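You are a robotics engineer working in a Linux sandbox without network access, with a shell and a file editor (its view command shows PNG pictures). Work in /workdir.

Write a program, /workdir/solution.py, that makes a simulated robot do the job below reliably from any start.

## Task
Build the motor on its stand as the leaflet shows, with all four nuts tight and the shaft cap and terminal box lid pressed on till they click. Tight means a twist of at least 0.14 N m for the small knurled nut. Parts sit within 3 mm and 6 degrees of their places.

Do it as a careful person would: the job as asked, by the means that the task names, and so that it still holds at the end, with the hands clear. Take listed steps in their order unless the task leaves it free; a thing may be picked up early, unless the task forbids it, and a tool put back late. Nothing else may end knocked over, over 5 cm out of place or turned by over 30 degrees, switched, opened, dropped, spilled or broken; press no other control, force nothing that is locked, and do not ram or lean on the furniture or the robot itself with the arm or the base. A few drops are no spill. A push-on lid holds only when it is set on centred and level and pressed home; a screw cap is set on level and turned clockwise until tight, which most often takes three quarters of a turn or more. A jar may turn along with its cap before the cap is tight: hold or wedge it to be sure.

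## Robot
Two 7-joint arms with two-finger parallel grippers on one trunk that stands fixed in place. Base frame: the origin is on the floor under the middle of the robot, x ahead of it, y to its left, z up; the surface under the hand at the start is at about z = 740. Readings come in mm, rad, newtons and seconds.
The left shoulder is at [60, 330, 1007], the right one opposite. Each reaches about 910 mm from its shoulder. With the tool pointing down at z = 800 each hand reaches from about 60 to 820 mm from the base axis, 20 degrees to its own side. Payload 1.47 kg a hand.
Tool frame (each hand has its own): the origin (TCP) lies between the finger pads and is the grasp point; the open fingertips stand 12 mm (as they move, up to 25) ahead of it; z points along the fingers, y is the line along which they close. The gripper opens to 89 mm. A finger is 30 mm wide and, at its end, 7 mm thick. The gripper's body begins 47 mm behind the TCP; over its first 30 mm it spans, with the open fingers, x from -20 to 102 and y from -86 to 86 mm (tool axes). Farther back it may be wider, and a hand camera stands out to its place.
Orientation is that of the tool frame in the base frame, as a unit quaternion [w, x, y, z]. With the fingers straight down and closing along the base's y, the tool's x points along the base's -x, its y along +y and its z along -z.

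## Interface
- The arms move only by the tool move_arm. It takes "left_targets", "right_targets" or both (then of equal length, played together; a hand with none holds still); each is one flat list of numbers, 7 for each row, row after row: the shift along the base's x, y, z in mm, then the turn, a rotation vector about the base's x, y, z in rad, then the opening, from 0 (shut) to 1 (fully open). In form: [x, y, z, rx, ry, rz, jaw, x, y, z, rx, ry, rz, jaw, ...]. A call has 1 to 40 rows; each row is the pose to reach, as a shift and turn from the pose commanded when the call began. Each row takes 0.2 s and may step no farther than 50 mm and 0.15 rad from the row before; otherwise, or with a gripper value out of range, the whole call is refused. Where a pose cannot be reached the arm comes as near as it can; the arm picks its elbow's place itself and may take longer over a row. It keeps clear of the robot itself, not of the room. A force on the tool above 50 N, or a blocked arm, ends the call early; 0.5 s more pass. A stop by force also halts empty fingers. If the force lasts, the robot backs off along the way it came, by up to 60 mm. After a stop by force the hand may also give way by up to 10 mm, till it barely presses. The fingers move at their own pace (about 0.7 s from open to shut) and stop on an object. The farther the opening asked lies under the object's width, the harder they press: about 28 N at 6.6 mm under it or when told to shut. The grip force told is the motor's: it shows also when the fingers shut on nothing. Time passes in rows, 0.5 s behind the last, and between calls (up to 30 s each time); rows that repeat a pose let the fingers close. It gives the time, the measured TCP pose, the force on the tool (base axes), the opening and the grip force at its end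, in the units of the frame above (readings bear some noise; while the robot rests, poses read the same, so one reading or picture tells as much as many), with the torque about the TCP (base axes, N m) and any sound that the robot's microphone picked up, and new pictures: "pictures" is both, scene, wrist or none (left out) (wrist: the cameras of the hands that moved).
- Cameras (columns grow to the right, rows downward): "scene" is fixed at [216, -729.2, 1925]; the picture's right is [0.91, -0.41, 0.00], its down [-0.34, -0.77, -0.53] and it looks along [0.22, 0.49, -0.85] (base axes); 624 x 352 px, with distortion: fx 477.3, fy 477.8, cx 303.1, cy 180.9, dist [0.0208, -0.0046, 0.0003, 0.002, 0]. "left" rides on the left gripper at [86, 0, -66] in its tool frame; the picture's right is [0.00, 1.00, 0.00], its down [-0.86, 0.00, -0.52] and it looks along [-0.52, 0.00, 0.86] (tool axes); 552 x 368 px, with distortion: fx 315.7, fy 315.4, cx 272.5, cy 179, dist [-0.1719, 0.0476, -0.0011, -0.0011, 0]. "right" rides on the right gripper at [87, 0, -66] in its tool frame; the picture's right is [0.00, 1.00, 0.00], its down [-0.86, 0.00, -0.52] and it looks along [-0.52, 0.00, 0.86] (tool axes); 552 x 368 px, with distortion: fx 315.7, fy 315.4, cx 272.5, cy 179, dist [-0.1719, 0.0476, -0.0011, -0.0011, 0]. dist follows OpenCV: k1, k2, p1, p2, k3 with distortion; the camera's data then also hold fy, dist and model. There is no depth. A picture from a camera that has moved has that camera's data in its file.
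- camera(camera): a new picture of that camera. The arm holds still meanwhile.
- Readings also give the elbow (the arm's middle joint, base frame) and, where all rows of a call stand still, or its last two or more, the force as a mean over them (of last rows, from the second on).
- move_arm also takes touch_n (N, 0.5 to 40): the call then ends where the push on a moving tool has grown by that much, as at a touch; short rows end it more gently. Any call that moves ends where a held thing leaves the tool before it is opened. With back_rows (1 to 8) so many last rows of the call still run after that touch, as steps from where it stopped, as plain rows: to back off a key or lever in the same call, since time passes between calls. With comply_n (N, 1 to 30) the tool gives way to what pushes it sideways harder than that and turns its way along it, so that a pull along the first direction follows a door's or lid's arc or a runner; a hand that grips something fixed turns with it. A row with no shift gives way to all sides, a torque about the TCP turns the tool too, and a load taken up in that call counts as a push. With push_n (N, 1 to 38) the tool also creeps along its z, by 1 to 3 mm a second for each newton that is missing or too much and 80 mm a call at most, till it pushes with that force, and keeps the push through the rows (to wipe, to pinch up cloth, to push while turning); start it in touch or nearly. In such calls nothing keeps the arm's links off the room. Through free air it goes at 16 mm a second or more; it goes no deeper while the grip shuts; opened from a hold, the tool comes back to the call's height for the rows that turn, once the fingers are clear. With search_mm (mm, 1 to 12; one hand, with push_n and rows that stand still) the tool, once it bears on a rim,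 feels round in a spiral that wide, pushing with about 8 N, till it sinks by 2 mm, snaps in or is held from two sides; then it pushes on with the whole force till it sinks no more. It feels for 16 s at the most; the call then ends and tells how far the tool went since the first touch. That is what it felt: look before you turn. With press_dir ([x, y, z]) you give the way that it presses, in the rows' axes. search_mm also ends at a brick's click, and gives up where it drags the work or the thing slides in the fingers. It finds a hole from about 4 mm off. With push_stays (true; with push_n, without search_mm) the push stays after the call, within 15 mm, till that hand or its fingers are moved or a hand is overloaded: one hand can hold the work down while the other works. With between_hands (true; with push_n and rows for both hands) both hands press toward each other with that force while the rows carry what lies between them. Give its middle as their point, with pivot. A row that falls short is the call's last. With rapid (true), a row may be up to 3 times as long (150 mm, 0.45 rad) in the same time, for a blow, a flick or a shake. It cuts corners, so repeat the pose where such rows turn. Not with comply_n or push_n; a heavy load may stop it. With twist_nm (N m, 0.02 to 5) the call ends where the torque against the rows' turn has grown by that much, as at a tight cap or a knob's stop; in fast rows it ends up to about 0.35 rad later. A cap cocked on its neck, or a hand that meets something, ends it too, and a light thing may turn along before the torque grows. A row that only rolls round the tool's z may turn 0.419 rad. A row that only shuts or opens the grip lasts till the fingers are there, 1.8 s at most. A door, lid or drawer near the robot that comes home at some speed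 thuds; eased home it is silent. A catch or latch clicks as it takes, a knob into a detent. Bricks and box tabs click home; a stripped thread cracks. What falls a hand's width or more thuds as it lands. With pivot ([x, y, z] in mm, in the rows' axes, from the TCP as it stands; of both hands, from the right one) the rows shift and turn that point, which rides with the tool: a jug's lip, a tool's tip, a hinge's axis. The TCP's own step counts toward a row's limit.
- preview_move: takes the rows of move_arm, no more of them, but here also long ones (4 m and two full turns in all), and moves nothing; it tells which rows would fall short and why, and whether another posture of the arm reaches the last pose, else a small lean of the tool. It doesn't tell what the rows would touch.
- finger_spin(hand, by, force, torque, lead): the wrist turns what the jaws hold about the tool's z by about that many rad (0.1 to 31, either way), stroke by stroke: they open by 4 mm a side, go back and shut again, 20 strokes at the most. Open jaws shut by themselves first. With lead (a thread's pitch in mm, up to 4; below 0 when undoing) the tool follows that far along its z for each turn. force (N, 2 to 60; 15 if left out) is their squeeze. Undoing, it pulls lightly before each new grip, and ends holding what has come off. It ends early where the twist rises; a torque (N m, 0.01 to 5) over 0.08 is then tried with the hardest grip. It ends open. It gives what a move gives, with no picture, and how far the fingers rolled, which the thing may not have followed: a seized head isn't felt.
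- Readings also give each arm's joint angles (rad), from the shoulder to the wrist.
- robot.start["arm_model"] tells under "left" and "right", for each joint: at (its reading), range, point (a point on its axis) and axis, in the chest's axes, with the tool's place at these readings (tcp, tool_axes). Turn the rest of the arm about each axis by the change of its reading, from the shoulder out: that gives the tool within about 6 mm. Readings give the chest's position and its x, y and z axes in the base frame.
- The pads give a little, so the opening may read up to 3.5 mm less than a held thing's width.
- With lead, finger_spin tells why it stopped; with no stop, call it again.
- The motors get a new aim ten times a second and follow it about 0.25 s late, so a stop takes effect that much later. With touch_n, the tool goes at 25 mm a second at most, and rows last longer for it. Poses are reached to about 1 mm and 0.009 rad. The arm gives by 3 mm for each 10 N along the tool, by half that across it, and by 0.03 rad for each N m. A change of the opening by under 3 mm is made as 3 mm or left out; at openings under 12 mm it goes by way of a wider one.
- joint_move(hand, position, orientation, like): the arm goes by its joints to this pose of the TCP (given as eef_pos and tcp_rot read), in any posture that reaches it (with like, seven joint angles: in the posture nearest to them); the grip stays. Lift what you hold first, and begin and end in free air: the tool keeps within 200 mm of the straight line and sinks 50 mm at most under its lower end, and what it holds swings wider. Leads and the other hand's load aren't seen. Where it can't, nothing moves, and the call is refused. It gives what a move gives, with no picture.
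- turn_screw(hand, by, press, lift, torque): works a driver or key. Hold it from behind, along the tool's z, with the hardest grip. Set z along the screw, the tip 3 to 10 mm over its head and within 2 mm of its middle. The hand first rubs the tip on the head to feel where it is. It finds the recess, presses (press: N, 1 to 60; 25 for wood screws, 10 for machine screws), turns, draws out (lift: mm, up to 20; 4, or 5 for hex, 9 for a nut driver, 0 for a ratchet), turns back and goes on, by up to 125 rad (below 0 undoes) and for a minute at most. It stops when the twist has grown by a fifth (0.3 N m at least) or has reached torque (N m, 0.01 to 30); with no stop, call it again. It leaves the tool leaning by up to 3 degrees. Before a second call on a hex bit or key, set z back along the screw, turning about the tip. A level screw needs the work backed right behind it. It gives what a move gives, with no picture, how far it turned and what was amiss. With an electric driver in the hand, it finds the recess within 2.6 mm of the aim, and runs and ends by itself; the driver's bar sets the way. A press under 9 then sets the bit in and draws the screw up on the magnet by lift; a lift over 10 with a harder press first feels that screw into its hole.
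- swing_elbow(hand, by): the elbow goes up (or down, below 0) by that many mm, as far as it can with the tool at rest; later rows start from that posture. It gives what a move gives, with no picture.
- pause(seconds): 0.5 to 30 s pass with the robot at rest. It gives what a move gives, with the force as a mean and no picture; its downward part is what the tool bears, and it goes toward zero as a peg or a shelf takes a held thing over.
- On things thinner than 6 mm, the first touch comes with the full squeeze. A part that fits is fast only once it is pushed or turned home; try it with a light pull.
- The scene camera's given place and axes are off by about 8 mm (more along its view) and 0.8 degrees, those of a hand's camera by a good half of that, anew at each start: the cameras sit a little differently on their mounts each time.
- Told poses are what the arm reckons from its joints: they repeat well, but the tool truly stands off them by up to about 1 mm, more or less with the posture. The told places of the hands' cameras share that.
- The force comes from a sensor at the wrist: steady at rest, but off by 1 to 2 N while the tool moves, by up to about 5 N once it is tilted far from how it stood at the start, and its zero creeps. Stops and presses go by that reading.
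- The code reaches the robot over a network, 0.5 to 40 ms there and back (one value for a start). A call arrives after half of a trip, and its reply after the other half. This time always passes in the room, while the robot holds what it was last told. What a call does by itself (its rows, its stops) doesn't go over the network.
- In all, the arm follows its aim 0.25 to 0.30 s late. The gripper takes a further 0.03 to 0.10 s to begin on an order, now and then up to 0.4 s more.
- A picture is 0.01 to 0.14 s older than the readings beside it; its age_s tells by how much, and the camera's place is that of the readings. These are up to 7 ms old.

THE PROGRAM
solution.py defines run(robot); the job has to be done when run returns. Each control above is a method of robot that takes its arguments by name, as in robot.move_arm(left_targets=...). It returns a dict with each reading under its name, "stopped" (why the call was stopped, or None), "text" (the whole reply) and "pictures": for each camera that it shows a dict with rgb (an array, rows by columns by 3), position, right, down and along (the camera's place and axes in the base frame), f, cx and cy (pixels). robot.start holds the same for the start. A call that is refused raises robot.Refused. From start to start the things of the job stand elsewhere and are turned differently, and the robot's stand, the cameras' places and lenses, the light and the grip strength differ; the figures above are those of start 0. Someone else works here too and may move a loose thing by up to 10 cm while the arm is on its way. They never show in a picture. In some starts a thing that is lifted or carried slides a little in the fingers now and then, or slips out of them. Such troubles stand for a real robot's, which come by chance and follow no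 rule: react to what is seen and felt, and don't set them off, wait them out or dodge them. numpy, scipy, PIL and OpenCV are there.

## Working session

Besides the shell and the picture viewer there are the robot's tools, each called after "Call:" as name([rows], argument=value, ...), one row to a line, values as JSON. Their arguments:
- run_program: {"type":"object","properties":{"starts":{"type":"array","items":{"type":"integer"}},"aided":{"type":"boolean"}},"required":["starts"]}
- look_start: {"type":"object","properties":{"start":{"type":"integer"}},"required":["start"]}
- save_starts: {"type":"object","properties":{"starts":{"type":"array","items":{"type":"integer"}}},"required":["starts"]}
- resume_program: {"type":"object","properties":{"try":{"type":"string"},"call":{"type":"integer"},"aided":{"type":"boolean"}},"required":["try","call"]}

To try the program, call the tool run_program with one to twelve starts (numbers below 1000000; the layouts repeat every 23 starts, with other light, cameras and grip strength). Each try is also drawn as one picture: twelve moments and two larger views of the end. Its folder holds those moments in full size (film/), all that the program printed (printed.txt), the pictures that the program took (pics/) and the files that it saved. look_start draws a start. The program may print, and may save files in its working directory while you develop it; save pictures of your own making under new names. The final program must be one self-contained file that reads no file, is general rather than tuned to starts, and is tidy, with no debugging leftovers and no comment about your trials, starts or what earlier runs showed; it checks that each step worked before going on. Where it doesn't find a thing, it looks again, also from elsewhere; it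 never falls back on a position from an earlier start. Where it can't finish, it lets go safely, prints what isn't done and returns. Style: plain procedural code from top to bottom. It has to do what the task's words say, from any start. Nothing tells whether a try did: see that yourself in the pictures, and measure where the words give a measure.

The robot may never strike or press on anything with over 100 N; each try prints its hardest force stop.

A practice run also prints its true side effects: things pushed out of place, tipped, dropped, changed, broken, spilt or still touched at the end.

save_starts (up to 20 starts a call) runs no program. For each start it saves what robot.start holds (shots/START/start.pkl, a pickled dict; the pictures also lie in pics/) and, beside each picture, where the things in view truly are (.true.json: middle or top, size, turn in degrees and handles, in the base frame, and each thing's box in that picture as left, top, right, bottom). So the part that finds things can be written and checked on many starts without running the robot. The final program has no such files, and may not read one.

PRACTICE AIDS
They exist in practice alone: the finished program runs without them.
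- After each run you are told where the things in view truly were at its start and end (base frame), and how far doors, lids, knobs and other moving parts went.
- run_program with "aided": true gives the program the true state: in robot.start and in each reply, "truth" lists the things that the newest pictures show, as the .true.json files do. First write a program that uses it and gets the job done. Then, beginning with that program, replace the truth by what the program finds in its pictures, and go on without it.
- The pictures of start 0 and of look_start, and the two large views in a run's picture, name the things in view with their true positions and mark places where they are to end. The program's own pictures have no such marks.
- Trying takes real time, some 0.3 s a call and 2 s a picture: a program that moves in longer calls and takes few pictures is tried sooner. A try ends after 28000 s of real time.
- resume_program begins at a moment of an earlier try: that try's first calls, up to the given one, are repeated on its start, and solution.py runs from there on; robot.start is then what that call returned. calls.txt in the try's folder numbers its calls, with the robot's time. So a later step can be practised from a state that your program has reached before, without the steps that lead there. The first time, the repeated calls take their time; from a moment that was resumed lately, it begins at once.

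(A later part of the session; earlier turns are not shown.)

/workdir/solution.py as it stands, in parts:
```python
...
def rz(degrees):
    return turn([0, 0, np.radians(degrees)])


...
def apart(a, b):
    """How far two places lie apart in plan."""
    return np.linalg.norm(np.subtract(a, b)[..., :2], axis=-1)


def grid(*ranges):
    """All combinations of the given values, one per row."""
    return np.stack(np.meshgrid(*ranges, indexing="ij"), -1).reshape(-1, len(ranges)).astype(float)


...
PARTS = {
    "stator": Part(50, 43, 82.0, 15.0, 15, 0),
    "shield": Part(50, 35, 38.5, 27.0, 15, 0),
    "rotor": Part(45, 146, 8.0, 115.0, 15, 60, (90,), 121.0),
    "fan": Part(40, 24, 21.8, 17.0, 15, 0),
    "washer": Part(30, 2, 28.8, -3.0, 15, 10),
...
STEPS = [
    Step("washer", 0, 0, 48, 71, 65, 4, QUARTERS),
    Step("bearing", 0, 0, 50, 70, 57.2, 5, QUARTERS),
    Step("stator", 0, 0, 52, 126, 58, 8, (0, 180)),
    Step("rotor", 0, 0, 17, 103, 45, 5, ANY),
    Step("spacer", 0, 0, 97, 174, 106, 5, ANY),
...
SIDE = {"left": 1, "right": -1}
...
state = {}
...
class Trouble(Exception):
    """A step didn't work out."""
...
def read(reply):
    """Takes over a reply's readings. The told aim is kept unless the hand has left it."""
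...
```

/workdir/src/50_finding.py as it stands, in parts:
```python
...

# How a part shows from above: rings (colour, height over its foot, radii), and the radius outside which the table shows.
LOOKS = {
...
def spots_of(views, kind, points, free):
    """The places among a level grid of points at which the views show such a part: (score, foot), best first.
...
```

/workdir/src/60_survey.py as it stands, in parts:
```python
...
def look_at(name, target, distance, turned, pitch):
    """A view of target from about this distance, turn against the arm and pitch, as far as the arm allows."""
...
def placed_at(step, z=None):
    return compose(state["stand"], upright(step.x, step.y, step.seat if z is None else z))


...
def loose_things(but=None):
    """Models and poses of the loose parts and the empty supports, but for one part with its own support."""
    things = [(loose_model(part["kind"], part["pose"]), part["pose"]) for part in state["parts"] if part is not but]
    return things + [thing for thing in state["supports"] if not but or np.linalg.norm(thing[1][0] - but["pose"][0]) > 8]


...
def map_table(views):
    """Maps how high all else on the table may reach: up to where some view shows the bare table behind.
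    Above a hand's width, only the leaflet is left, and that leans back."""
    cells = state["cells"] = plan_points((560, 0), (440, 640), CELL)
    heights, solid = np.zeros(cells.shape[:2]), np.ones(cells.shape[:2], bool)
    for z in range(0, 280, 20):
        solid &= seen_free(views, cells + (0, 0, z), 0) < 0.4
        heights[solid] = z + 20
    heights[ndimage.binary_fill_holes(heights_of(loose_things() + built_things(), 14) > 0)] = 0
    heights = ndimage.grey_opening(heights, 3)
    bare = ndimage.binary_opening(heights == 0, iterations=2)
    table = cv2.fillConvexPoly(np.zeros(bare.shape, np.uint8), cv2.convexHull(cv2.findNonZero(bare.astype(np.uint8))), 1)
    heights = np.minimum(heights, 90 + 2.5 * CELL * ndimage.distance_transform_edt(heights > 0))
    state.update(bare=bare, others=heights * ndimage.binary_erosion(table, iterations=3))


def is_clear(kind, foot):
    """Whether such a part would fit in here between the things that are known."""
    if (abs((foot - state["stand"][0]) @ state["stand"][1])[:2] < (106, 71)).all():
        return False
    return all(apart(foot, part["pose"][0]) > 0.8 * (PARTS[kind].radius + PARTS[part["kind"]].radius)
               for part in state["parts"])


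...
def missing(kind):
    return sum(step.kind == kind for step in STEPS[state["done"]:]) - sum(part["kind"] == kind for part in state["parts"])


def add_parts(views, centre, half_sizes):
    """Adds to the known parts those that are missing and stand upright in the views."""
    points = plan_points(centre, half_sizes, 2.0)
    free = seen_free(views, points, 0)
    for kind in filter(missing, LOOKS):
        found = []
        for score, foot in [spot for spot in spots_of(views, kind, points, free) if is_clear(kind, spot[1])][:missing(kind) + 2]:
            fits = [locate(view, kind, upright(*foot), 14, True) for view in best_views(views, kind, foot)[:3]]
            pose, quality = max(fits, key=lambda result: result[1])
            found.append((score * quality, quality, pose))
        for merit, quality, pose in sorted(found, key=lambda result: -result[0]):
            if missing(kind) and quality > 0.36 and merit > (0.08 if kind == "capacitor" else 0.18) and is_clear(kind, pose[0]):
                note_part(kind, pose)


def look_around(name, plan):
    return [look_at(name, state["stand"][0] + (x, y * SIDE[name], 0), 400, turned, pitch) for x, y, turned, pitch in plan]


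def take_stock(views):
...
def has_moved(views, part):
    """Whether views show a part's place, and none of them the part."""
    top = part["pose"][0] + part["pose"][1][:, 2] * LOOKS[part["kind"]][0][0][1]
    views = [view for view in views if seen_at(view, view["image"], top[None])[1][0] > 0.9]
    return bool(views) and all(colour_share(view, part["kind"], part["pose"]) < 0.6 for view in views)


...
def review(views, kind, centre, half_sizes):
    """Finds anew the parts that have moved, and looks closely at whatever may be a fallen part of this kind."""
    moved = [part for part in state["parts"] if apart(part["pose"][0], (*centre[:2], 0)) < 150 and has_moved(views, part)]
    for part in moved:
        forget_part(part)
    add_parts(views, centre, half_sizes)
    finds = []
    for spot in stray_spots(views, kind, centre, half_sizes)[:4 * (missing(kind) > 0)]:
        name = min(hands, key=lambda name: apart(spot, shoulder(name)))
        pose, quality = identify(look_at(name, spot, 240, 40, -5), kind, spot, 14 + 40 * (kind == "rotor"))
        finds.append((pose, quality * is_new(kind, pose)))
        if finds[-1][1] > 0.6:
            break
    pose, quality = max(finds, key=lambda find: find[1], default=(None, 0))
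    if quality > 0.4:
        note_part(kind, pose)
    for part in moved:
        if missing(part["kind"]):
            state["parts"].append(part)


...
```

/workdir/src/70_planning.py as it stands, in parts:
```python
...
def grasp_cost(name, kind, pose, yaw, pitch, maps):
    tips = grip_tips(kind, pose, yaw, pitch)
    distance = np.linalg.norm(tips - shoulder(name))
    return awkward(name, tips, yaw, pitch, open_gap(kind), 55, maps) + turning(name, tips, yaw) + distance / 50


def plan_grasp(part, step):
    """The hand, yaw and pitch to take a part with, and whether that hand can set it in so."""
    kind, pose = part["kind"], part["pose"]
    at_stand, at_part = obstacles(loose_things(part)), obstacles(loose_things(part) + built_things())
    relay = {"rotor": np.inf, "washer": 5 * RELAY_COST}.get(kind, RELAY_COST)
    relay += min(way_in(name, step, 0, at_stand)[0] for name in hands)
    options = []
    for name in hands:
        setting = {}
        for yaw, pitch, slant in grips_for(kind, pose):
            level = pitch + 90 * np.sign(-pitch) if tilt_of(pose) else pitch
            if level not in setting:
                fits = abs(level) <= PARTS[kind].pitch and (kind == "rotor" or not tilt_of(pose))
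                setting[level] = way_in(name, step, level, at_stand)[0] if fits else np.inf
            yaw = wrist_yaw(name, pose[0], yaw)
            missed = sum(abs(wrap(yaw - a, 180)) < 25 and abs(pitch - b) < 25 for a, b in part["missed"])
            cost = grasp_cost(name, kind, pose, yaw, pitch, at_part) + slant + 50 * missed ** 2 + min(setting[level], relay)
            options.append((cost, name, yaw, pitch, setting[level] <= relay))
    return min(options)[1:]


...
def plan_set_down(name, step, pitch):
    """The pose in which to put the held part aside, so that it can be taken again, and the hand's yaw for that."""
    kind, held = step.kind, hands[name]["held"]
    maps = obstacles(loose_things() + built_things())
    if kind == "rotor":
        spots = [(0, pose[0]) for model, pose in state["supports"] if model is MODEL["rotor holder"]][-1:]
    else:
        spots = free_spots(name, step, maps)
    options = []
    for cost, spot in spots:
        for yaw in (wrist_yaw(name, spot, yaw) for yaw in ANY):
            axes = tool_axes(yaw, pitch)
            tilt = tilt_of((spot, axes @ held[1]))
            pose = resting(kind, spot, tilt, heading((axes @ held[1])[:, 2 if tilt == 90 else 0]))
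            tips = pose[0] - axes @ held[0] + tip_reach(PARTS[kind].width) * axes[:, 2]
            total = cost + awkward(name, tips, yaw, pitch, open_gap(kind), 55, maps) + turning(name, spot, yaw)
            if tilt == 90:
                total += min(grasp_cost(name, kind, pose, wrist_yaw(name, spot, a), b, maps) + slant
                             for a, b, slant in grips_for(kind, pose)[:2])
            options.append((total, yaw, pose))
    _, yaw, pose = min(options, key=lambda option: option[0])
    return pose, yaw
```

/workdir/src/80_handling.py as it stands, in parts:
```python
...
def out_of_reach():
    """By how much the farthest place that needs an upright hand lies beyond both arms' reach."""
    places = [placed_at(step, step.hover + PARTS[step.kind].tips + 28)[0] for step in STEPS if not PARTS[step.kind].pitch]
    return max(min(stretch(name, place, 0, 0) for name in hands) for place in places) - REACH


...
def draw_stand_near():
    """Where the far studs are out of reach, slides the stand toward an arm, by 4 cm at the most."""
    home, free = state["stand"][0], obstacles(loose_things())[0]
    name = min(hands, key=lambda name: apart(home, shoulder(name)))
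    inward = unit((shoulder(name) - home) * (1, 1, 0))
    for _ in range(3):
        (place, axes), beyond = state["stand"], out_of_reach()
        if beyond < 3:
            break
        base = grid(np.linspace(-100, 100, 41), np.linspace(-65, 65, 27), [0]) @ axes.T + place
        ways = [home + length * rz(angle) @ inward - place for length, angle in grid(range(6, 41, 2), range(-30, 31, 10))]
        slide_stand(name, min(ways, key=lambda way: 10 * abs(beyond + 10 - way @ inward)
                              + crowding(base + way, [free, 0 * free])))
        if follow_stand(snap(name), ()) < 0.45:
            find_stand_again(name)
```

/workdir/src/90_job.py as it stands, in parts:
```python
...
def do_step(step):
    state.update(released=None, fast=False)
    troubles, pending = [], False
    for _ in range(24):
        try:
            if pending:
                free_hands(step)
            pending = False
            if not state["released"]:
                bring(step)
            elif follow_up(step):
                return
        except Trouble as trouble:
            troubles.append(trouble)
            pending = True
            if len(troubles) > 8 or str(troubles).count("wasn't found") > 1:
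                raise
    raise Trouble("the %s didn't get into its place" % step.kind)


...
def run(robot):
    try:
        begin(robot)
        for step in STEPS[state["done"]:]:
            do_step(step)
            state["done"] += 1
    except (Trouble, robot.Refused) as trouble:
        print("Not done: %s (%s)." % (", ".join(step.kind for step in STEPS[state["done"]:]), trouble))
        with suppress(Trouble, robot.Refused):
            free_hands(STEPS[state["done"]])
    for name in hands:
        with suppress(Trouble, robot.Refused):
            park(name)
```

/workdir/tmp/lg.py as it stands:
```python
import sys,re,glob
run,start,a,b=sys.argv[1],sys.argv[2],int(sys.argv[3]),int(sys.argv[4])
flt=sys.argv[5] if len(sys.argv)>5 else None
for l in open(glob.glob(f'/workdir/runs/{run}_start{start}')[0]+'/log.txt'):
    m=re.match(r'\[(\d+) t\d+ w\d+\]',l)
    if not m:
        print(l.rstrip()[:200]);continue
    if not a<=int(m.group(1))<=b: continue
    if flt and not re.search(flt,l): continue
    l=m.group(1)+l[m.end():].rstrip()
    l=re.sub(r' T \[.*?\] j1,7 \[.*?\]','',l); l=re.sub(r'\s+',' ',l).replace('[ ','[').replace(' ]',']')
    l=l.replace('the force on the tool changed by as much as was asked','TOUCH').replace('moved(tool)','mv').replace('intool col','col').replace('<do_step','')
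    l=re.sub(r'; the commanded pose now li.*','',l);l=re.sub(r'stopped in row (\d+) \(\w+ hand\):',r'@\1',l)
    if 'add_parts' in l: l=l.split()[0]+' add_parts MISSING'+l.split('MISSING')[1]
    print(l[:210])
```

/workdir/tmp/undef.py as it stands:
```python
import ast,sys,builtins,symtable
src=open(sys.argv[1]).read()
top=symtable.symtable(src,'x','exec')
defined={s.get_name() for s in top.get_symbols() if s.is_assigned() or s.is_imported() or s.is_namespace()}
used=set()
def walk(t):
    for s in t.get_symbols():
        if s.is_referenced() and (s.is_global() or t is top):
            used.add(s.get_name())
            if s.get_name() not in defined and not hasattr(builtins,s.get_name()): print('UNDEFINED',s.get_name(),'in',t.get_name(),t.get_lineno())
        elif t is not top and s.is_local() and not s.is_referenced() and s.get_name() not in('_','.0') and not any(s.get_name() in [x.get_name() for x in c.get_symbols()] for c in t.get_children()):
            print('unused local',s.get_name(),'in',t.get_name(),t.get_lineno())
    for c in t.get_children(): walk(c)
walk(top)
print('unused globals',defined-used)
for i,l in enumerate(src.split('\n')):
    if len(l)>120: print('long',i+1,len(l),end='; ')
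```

```bash
cd /workdir; ls runs/027_start214/dbg | grep -E "^04(16|33|49)|^0492"; cat tmp/mont.py | head -20
```

```text
0416.pkl
0416_identify_lid_76.jpg
0433.pkl
0433_identify_lid_77.jpg
0449.pkl
0449_identify_lid_78.jpg
0492.pkl
0492_identify_lid_82.jpg
import pickle,numpy as np,cv2,sys
for part,rng in enumerate([range(0,6),range(6,12),range(12,20)]):
    ims=[]
    for s in rng:
        d=pickle.load(open(f'shots/{s}/start.pkl','rb'))
        im=d['pictures']['scene']['rgb'][:,:,::-1].copy()
        print(s,im.shape,d['pictures']['left']['rgb'].shape,d['pictures']['left']['f'],d['pictures']['scene']['position'],d['chest position'],d['left_eef_pos'],d['right_eef_pos'])
        im=cv2.resize(im,(624,352))
        cv2.putText(im,str(s),(5,25),0,1,(0,255,255),2)
        ims.append(im)
    rows=[np.hstack(ims[i:i+2]) for i in range(0,len(ims),2)]
    cv2.imwrite(f'tmp/m{part}.png',np.vstack(rows))
```

```bash
cd /workdir; python3 - <<'EOF'
import cv2,numpy as np
d='runs/027_start214/dbg/'
ims=[cv2.imread(d+f) for f in ('0433_identify_lid_77.jpg','0449_identify_lid_78.jpg')]
cv2.imwrite('tmp/o.jpg',np.hstack([cv2.resize(i,(750,500)) for i in ims]))
EOF
```

```text
(no output)
```

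View /workdir/tmp/o.jpg

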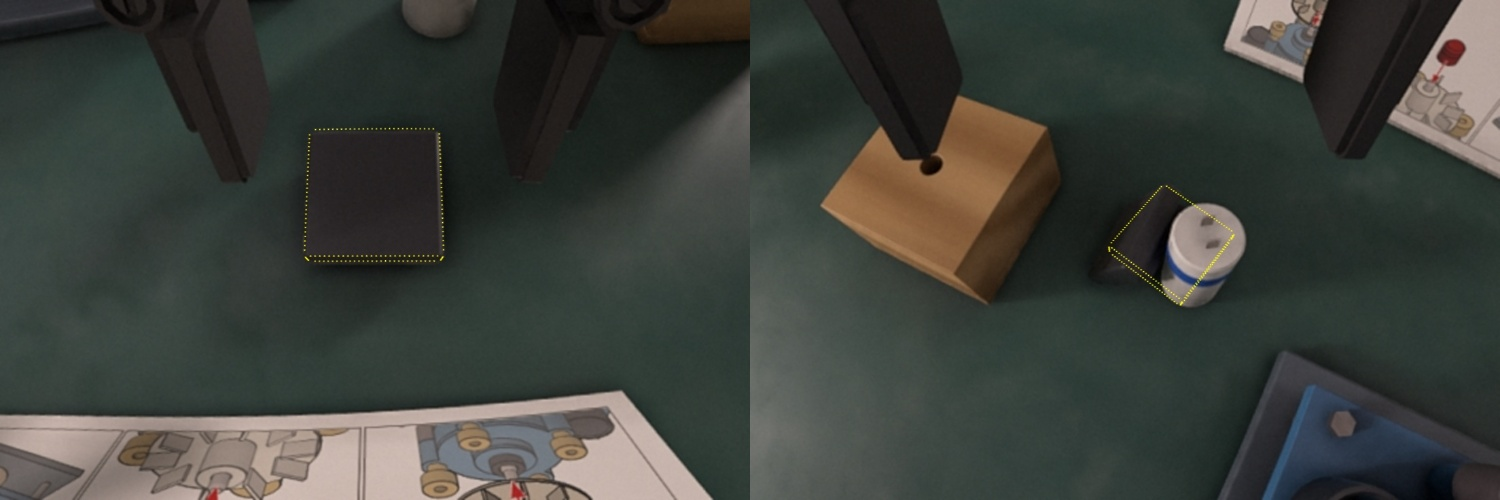

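View /workdir/runs/027_start110/film.png

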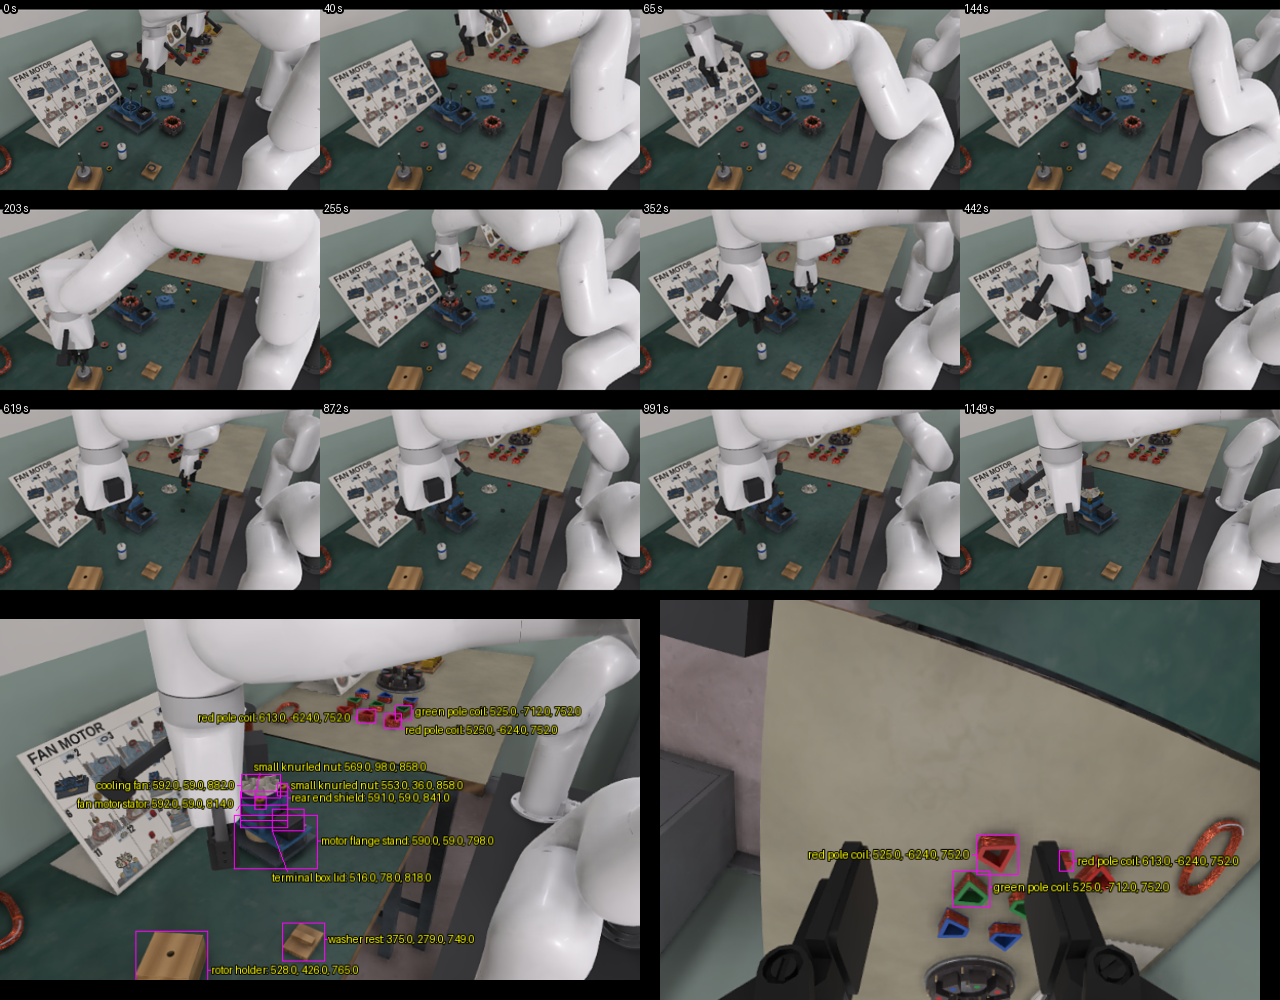

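```bash
cd /workdir; python3 tmp/lg.py 027 110 325 470 'TROUBLE|identify|plan_|find_in_place |stray' | cut -c1-170; cd src; cat [0-9]*.py > ../tmp/final.py; cd ..; python3 tmp/undef.py tmp/final.py; awk 'length>120{print FILENAME": "FNR": "length}' src/[0-9]*.py
```

```text
327 fit follow_stand<find_in_place stand q 0.66 n 257 mv [0.1 0.1 -0.] z 0.0 lean 0.0 yaw 165.3 at [591.7 59.4] TRUE-est [0.4 -0.9] z 0 tilt 0 yaw 166.0
327 fit follow_stand<find_in_place stand q 0.66 n 257 mv [0.1 0.1 -0.] z 0.0 lean 0.0 yaw 165.3 at [591.7 59.4] TRUE-est [0.4 -0.9] z 0 tilt 0 yaw 166.0
327 ** find_in_place nut 107.5 True fast True
327 ** plan_grasp nut [500.9 -319.4 740.] -> right -195 0 True
329 identify nut q 0.81 col 1.00 mv [0.2 0.7 -0.] z 0.0 lean 0.0 yaw 0.0 at [500.9 -320.1] TRUE-est [1.1 -0.9] z 0 tilt 0 yaw 137.0
335 !! set_in TROUBLE the nut slipped out of the fingers
341 ** stray_spots nut [[np.float64(441.0), np.float64(-191.0), np.float64(740.0)]]
341 ** plan_grasp nut [452.5 -184.6 740.] -> right -150 0 True
343 identify nut q 0.74 col 1.00 mv [-0.6 1. -0.] z 0.0 lean 0.0 yaw 0.0 at [452.5 -185.8] TRUE-est [0.5 -0.2] z 0 tilt 0 yaw -163.0
349 !! set_in TROUBLE the nut slipped out of the fingers
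355 ** stray_spots nut [[np.float64(467.0), np.float64(-179.0), np.float64(740.0)]]
355 ** plan_grasp nut [467.7 -165.2 740.] -> right -150 0 True
357 identify nut q 0.72 col 1.00 mv [-0.8 1.5 -0.] z 0.0 lean 0.0 yaw 0.0 at [467.8 -166.9] TRUE-est [0.2 -0.1] z 0 tilt 0 yaw -127.0
387 fit follow_stand<find_in_place stand q 0.51 n 513 mv [-0.3 0.2 -0.] z 0.0 lean 0.0 yaw 165.6 at [591.8 59.8] TRUE-est [0.3 -1.4] z 0 tilt 0 yaw 166.0
387 fit follow_stand<find_in_place stand q 0.51 n 513 mv [-0.3 0.2 -0.] z 0.0 lean 0.0 yaw 165.6 at [591.8 59.8] TRUE-est [0.3 -1.4] z 0 tilt 0 yaw 166.0
387 ** find_in_place nut 107.5 True fast True
387 ** plan_grasp seal [406.9 -85.6 740.] -> right -75 0 True
389 identify seal q 0.82 col 1.00 mv [-1.7 -0. 0.] z 0.0 lean 0.0 yaw 0.0 at [407.3 -87.3] TRUE-est [-0.3 0.3] z 0 tilt 0 yaw 55.0
395 !! set_in TROUBLE the seal slipped out of the fingers
401 ** stray_spots seal [[np.float64(469.0), np.float64(-67.0), np.float64(740.0)], [np.float64(659.0), np.float64(-15.0), np.float64(751.0)], [np.float64(597.0), np.floa
401 ** plan_grasp seal [467.9 -67.8 740.] -> right -165 0 True
403 identify seal q 0.78 col 1.00 mv [-0.4 1.2 0.] z 0.0 lean 0.0 yaw 0.0 at [467.8 -69.] TRUE-est [0.2 0.] z 0 tilt 0 yaw 40.0
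418 fit follow_stand<find_in_place stand q 0.48 n 563 mv [-0. 0. -0.] z 0.0 lean 0.0 yaw 165.6 at [592.7 59.4] TRUE-est [-0.6 -0.9] z 0 tilt 0 yaw 166.0
418 fit follow_stand<find_in_place stand q 0.49 n 546 mv [0.9 0.3 0.] z 0.0 lean 0.0 yaw 165.6 at [592.6 59.4] TRUE-est [-0.6 -0.9] z 0 tilt 0 yaw 166.0
418 ** find_in_place seal 119.3 True fast False
418 ** plan_grasp fan [541. -232.7 740.] -> right -195 0 True
420 identify fan q 0.35 col 0.75 mv [0.8 0.5 -0.] z 0.0 lean 0.0 yaw 0.0 at [541.7 -233.4] TRUE-est [0.3 -0.6] z 0 tilt 0 yaw -71.0
434 fit follow_stand<find_in_place stand q 0.50 n 563 mv [0.2 -0. -0.] z 0.0 lean 0.0 yaw 165.7 at [592.8 59.5] TRUE-est [-0.8 -1.1] z 0 tilt 0 yaw 166.0
434 fit follow_stand<find_in_place stand q 0.45 n 547 mv [0.7 0.1 -0.] z 0.0 lean 0.0 yaw 165.5 at [592.3 59.6] TRUE-est [-0.3 -1.1] z 0 tilt 0 yaw 166.0
434 ** find_in_place fan 130.0 True fast False
434 ** plan_grasp cap [459.7 -317.9 740.] -> right -195 0 True
436 identify cap q 0.72 col 1.00 mv [0.9 0.2 0.] z 0.0 lean 0.0 yaw 0.0 at [460.5 -318.4] TRUE-est [0.5 -0.6] z 0 tilt 0 yaw 98.0
unused local along in resample 52
unused local count in resample 52
unused local spot in identify 845
unused local but in loose_things 927
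unused local radius in pockets 952
unused local part in forget_part 985
unused local name in look_around 1008
unused local top in has_moved 1046
unused local heights in obstacles 1112
unused local level in set_down 1377
unused globals {'run'}
long 650 121; long 930 121; long 968 121; long 990 122; long 999 129; long 1004 128; long 1009 122; long 1065 122; long 1243 124; long 1569 122; long 1603 122; src/50_finding.py: 18: 121
src/60_survey.py: 63: 121
src/60_survey.py: 101: 121
src/60_survey.py: 123: 122
src/60_survey.py: 132: 129
src/60_survey.py: 137: 128
src/60_survey.py: 142: 122
src/60_survey.py: 198: 122
src/70_planning.py: 150: 124
src/80_handling.py: 285: 122
src/80_handling.py: 319: 122
```

```bash
cd /workdir; python3 tmp/lg.py 027 110 436 500 | grep -v "settle\|follow_stand" | cut -c1-175
```

```text
436 identify cap q 0.72 col 1.00 mv [0.9 0.2 0.] z 0.0 lean 0.0 yaw 0.0 at [460.5 -318.4] TRUE-est [0.5 -0.6] z 0 tilt 0 yaw 98.0
436 ** approach
437 R grasp<bring 1 p [458.3 -318.3 806.4] tip 41.6 yaw -195/0 gap 27.6 0N F [0.6 -0.7 0.3]
441 R grasp<bring 1 p [460. -319.6 767.3] tip 2.5 yaw -195/0 gap 27.6 0N F [0.3 -0.8 0.5]
442 R grasp<bring 2 p [459.9 -319.6 767.3] tip 2.3 yaw -195/0 gap 17.6 22N F [0.3 -0.7 0.7]
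443 R rise<grasp 3 p [460.1 -319.4 792.2] tip 27.2 yaw -195/0 gap 17.6 22N F [0.5 -0.6 0.3]
443 ** grasp
444 R travel<travel 24 p [592.2 59. 943.9] tip 178.9 yaw -164/-0 gap 17.6 22N F [0.7 -0.7 0.5]
445 fit measure_hold<line_up cap q 0.48 n 70 mv [-1.3 0. -0.] z 176.8 lean 0.1 yaw 30.9 at [591.2 59.1] TRUE-est [1.8 -0.1] z 178 tilt 2 yaw 127.0
445 fit measure_hold<line_up cap q 0.36 n 69 mv [-0. -0. -0.1] z 178.4 lean 0.0 yaw 30.9 at [592.4 59.5] TRUE-est [0.6 -0.5] z 178 tilt 2 yaw 127.0
445 ** measure_hold held [-1.2 0. 28.] level -0.1
450 R lower<feel_in 7 p [594.4 59.5 929.3] tip 164.3 yaw -164/-0 gap 17.6 22N F [0.4 -0.9 1.5] @6 TOUCH
450 ** lower cap foot 162.2
451 R rise<set_in 2 p [593.8 59.4 941.1] tip 176.1 yaw -164/-0 gap 17.6 22N F [0.4 -0.6 0.3]
452 R travel<travel 2 p [593.9 59.2 944.5] tip 179.5 yaw -164/-0 gap 17.6 22N F [0.5 -0.7 0.2]
453 fit measure_hold<line_up cap q 0.59 n 70 mv [-0.2 -0. -0.] z 177.2 lean 0.2 yaw 30.8 at [592.8 59.9] TRUE-est [2.2 0.2] z 178 tilt 2 yaw 127.0
453 fit measure_hold<line_up cap q 0.57 n 69 mv [0. -0. 0.3] z 177.4 lean 0.2 yaw 30.8 at [593. 59.9] TRUE-est [2.1 0.1] z 178 tilt 2 yaw 127.0
453 ** measure_hold held [-1.3 -0. 28.] level -0.1
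458 R lower<feel_in 7 p [594.3 58.9 929.2] tip 164.2 yaw -164/-0 gap 17.6 22N F [0.2 -0.7 1.2] @6 TOUCH
458 ** lower cap foot 161.9
459 R rise<set_in 2 p [594.1 58.6 941.3] tip 176.3 yaw -164/-0 gap 17.6 22N F [0.4 -0.8 0.5]
460 R travel<travel 2 p [594. 58.5 944.6] tip 179.6 yaw -164/-0 gap 17.6 22N F [0.4 -0.7 0.3]
461 fit measure_hold<line_up cap q 0.68 n 70 mv [-0.1 0. -0.] z 177.4 lean 0.2 yaw 30.8 at [592.8 58.7] TRUE-est [2.2 0.3] z 179 tilt 1 yaw 127.0
461 fit measure_hold<line_up cap q 0.69 n 69 mv [-0. 0. -0.1] z 177.5 lean 0.3 yaw 30.8 at [592.9 58.7] TRUE-est [2.1 0.3] z 179 tilt 1 yaw 127.0
461 ** measure_hold held [-1.5 0. 28.] level -0.1
463 R lower<feel_in 7 p [594.8 59.9 929.3] tip 164.3 yaw -164/-0 gap 17.6 22N F [0.3 -0.7 1.7] @6 TOUCH
463 ** lower cap foot 162.1
464 R rise<feel_in 2 p [594.2 59.4 933.7] tip 168.7 yaw -164/-0 gap 17.6 22N F [0.4 -0.8 0.5]
467 R lower<feel_in 6 p [595. 61.2 929.1] tip 164.1 yaw -164/-0 gap 17.6 22N F [0.4 -0.9 1.2] @5 TOUCH
467 ** lower cap foot 161.9
468 R rise<feel_in 2 p [595. 60.8 933.5] tip 168.5 yaw -164/-0 gap 17.6 22N F [0.5 -0.7 0.3]
470 R lower<feel_in 6 p [593.3 61.5 929.1] tip 164.1 yaw -164/-0 gap 17.6 22N F [0.5 -1. 1.6] @5 TOUCH
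470 ** lower cap foot 161.9
471 R rise<feel_in 2 p [592.1 61. 934.3] tip 169.3 yaw -164/-0 gap 17.6 22N F [0.5 -0.8 0.4]
475 R lower<feel_in 6 p [592.2 59.6 921.7] tip 156.7 yaw -164/-0 gap 17.6 22N F [-0.5 -1.6 1.4] @6 TOUCH
475 ** lower cap foot 154.5
476 R lower<press_home 4 p [591.8 59.5 920.3] tip 155.3 yaw -164/-0 gap 17.6 22N F [-0.1 -0.9 1.2] heard: snap | @4 TOUCH
476 ** lower cap foot 153.1
477 R open_fingers<set_in 2 p [591.9 59.7 921.] tip 156.1 yaw -164/-0 gap 25.2 0N F [0.4 -0.8 0.4]
477 ** set_in
478 R travel<travel 2 p [593.2 58.4 959.7] tip 194.8 yaw -164/-0 gap 25.2 0N F [0.3 -0.7 0.7]
479 fit find_in_place<follow_up cap q 0.32 n 110 mv [-0.9 -0.4 -0.2] z 154.7 lean 0.0 yaw 165.7 at [591.8 59.6] TRUE-est [-0.8 -0.6] z 155 tilt 0 yaw 127.0
479 fit find_in_place<follow_up cap q 0.41 n 110 mv [-0. -0. 0.9] z 156.4 lean 2.0 yaw 165.7 at [592.7 59.5] TRUE-est [-1.5 -0.6] z 155 tilt 0 yaw 127.0
479 ** find_in_place cap 154.5 True fast True
479 ** follow_up
479 === STEP 14 lid
479 ** plan_grasp lid [725.2 -162.6 740.] -> right -257 0 True
480 R travel<travel 28 p [725.3 -163.2 805.9] tip 45.2 yaw -257/0 gap 60.4 0N F [0.3 -0.7 0.3]
481 identify lid q 0.35 col 1.00 mv [-1.3 -0.7 0.] z 0.0 lean 0.0 yaw 13.1 at [725.6 -161.2]
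481 ** approach
482 R grasp<bring 1 p [724.7 -163.3 806.6] tip 44.8 yaw -257/0 gap 55.2 0N F [0.3 -0.8 0.4]
487 R grasp<bring 1 p [726.2 -162.4 769.3] tip 7.5 yaw -257/0 gap 55.2 0N F [0.2 -0.8 0.6]
488 R grasp<bring 2 p [726.2 -162.4 769.7] tip 6.6 yaw -257/0 gap 46.4 22N F [0.6 -0.7 0.3]
489 R rise<grasp 3 p [726.5 -162.8 794.7] tip 31.6 yaw -257/0 gap 46.4 22N F [0.4 -0.8 0.3]
489 ** grasp
490 R travel<travel 27 p [459.1 -60.8 839.4] tip 76.3 yaw -87/0 gap 46.4 22N F [0.3 -0.9 0.1]
491 R travel<travel 26 p [515.6 78.2 860.1] tip 96.9 yaw -14/-0 gap 46.0 22N F [0.3 -0.8 0.2]
492 fit measure_hold<line_up lid q 0.42 n 101 mv [0.2 -0. -0.] z 90.3 lean 0.1 yaw -103.8 at [516.4 79.]
492 fit measure_hold<line_up lid q 0.47 n 101 mv [-0. 0. -0.2] z 90.4 lean 0.6 yaw -103.8 at [516.6 78.9]
492 ** measure_hold held [-0.4 -0. 30.9] level 0.0
494 R lower<feel_in 7 p [515.5 77.6 839.2] tip 76.0 yaw -15/-0 gap 46.0 22N F [0. -0.9 -0.8] heard: snap | @7 TOUCH
494 ** lower lid foot 69.4
495 R open_fingers<set_in 2 p [516.1 79.3 840.3] tip 78.3 yaw -15/-0 gap 54.0 0N F [0.4 -0.9 0.5]
495 ** set_in
496 R travel<travel 2 p [515.7 78. 872.4] tip 110.4 yaw -15/-0 gap 54.0 0N F [0.2 -0.5 0.2]
497 fit find_in_place<follow_up lid q 0.53 n 150 mv [0.3 -0.2 -0.] z 70.0 lean 0.0 yaw 165.8 at [515.7 78.9]
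497 fit find_in_place<follow_up lid q 0.62 n 150 mv [0. 0.2 0.2] z 71.8 lean 1.4 yaw 164.9 at [514.6 79.1]
497 ** find_in_place lid 70.0 True fast True
497 ** follow_up
497 === STEP 15 capacitor
497 ** plan_grasp capacitor [501.5 272.8 740.] -> left 120 -10 True
498 R travel<travel 16 p [399.8 -421.3 1059.4] tip 297.4 yaw -72/0 gap 54.0 0N F [0.4 -0.6 0.3]
499 L travel<travel 11 p [499.4 275.3 857.9] tip 97.2 yaw 120/-10 gap 60.4 0N F [0. -0.1 -0.5]
500 identify capacitor q 0.89 col 1.00 mv [0.9 1.9 0.2] z 0.0 lean 0.0 yaw 0.0 at [500.3 271.] TRUE-est [-0.3 -2.] z 0 tilt 0 yaw 48.0
500 ** approach
```

```bash
cd /workdir/src; python3 - <<'EOF'
def sub(f,a,b):
    s=open(f).read(); assert s.count(a)==1,(f,a,s.count(a)); open(f,'w').write(s.replace(a,b))
sub('50_finding.py',"# How a part shows from above: rings (colour, height over its foot, radii), and the radius outside which the table shows.",
"# How a part shows from above: rings (colour, height over its foot, radii), and the radius where the table shows.")
sub('60_survey.py',"""    return things + [thing for thing in state["supports"] if not but or np.linalg.norm(thing[1][0] - but["pose"][0]) > 8]
""","""    return things + [(model, pose) for model, pose in state["supports"]
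                     if not but or np.linalg.norm(pose[0] - but["pose"][0]) > 8]
""")
sub('60_survey.py',"""    table = cv2.fillConvexPoly(np.zeros(bare.shape, np.uint8), cv2.convexHull(cv2.findNonZero(bare.astype(np.uint8))), 1)
""","""    hull = cv2.convexHull(cv2.findNonZero(bare.astype(np.uint8)))
    table = cv2.fillConvexPoly(np.zeros(bare.shape, np.uint8), hull, 1)
""")
sub('60_survey.py',"""    return sum(step.kind == kind for step in STEPS[state["done"]:]) - sum(part["kind"] == kind for part in state["parts"])
""","""    needed = sum(step.kind == kind for step in STEPS[state["done"]:])
    return needed - sum(part["kind"] == kind for part in state["parts"])
""")
sub('60_survey.py',"""        found = []
        for score, foot in [spot for spot in spots_of(views, kind, points, free) if is_clear(kind, spot[1])][:missing(kind) + 2]:
""","""        spots = [spot for spot in spots_of(views, kind, points, free) if is_clear(kind, spot[1])]
        found, least = [], 0.08 if kind == "capacitor" else 0.18
        for score, foot in spots[:missing(kind) + 2]:
""")
sub('60_survey.py',"""merit > (0.08 if kind == "capacitor" else 0.18) and""","""merit > least and""")
sub('60_survey.py',"""    return [look_at(name, state["stand"][0] + (x, y * SIDE[name], 0), 400, turned, pitch) for x, y, turned, pitch in plan]
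""","""    return [look_at(name, state["stand"][0] + (x, y * SIDE[name], 0), 400, turned, pitch)
            for x, y, turned, pitch in plan]
""")
sub('60_survey.py',"""    moved = [part for part in state["parts"] if apart(part["pose"][0], (*centre[:2], 0)) < 150 and has_moved(views, part)]
""","""    moved = [part for part in state["parts"]
             if apart(part["pose"][0], (*centre[:2], 0)) < 150 and has_moved(views, part)]
""")
sub('70_planning.py',"""            cost = grasp_cost(name, kind, pose, yaw, pitch, at_part) + slant + 50 * missed ** 2 + min(setting[level], relay)
            options.append((cost, name, yaw, pitch, setting[level] <= relay))
""","""            cost = grasp_cost(name, kind, pose, yaw, pitch, at_part) + slant + 50 * missed ** 2
            options.append((cost + min(setting[level], relay), name, yaw, pitch, setting[level] <= relay))
""")
sub('80_handling.py',"""    places = [placed_at(step, step.hover + PARTS[step.kind].tips + 28)[0] for step in STEPS if not PARTS[step.kind].pitch]
""","""    places = [placed_at(step, step.hover + PARTS[step.kind].tips + 28)[0]
              for step in STEPS if not PARTS[step.kind].pitch]
""")
sub('80_handling.py',"""        ways = [home + length * rz(angle) @ inward - place for length, angle in grid(range(6, 41, 2), range(-30, 31, 10))]
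""","""        ways = [home + length * rz(angle) @ inward - place
                for length, angle in grid(range(6, 41, 2), range(-30, 31, 10))]
""")
sub('90_job.py',"for _ in range(24):","for _ in range(36):")
sub('90_job.py',"len(troubles) > 8 or","len(troubles) > 12 or")
sub('90_job.py','for step in STEPS[state["done"]:]:\n            do_step','for step in STEPS[state["done"]:]:\n            do_step')
sub('70_planning.py',"""    _, yaw, pose = min(options, key=lambda option: option[0])
""","""    if not options:
        raise Trouble("there is no place to put the %s down" % kind)
    _, yaw, pose = min(options, key=lambda option: option[0])
""")
EOF
../tmp/mk.sh [0-9]*.py; cd ..; python3 tmp/undef.py solution.py | grep -v "unused local"; wc solution.py; grep -n "open(\|pickle\|print(" solution.py; cp solution.py tmp/clean_v1.py
```

```text
unused globals {'run'}
 1708 10352 78622 solution.py
1703:        print("Not done: %s (%s)." % (", ".join(step.kind for step in STEPS[state["done"]:]), trouble))
```

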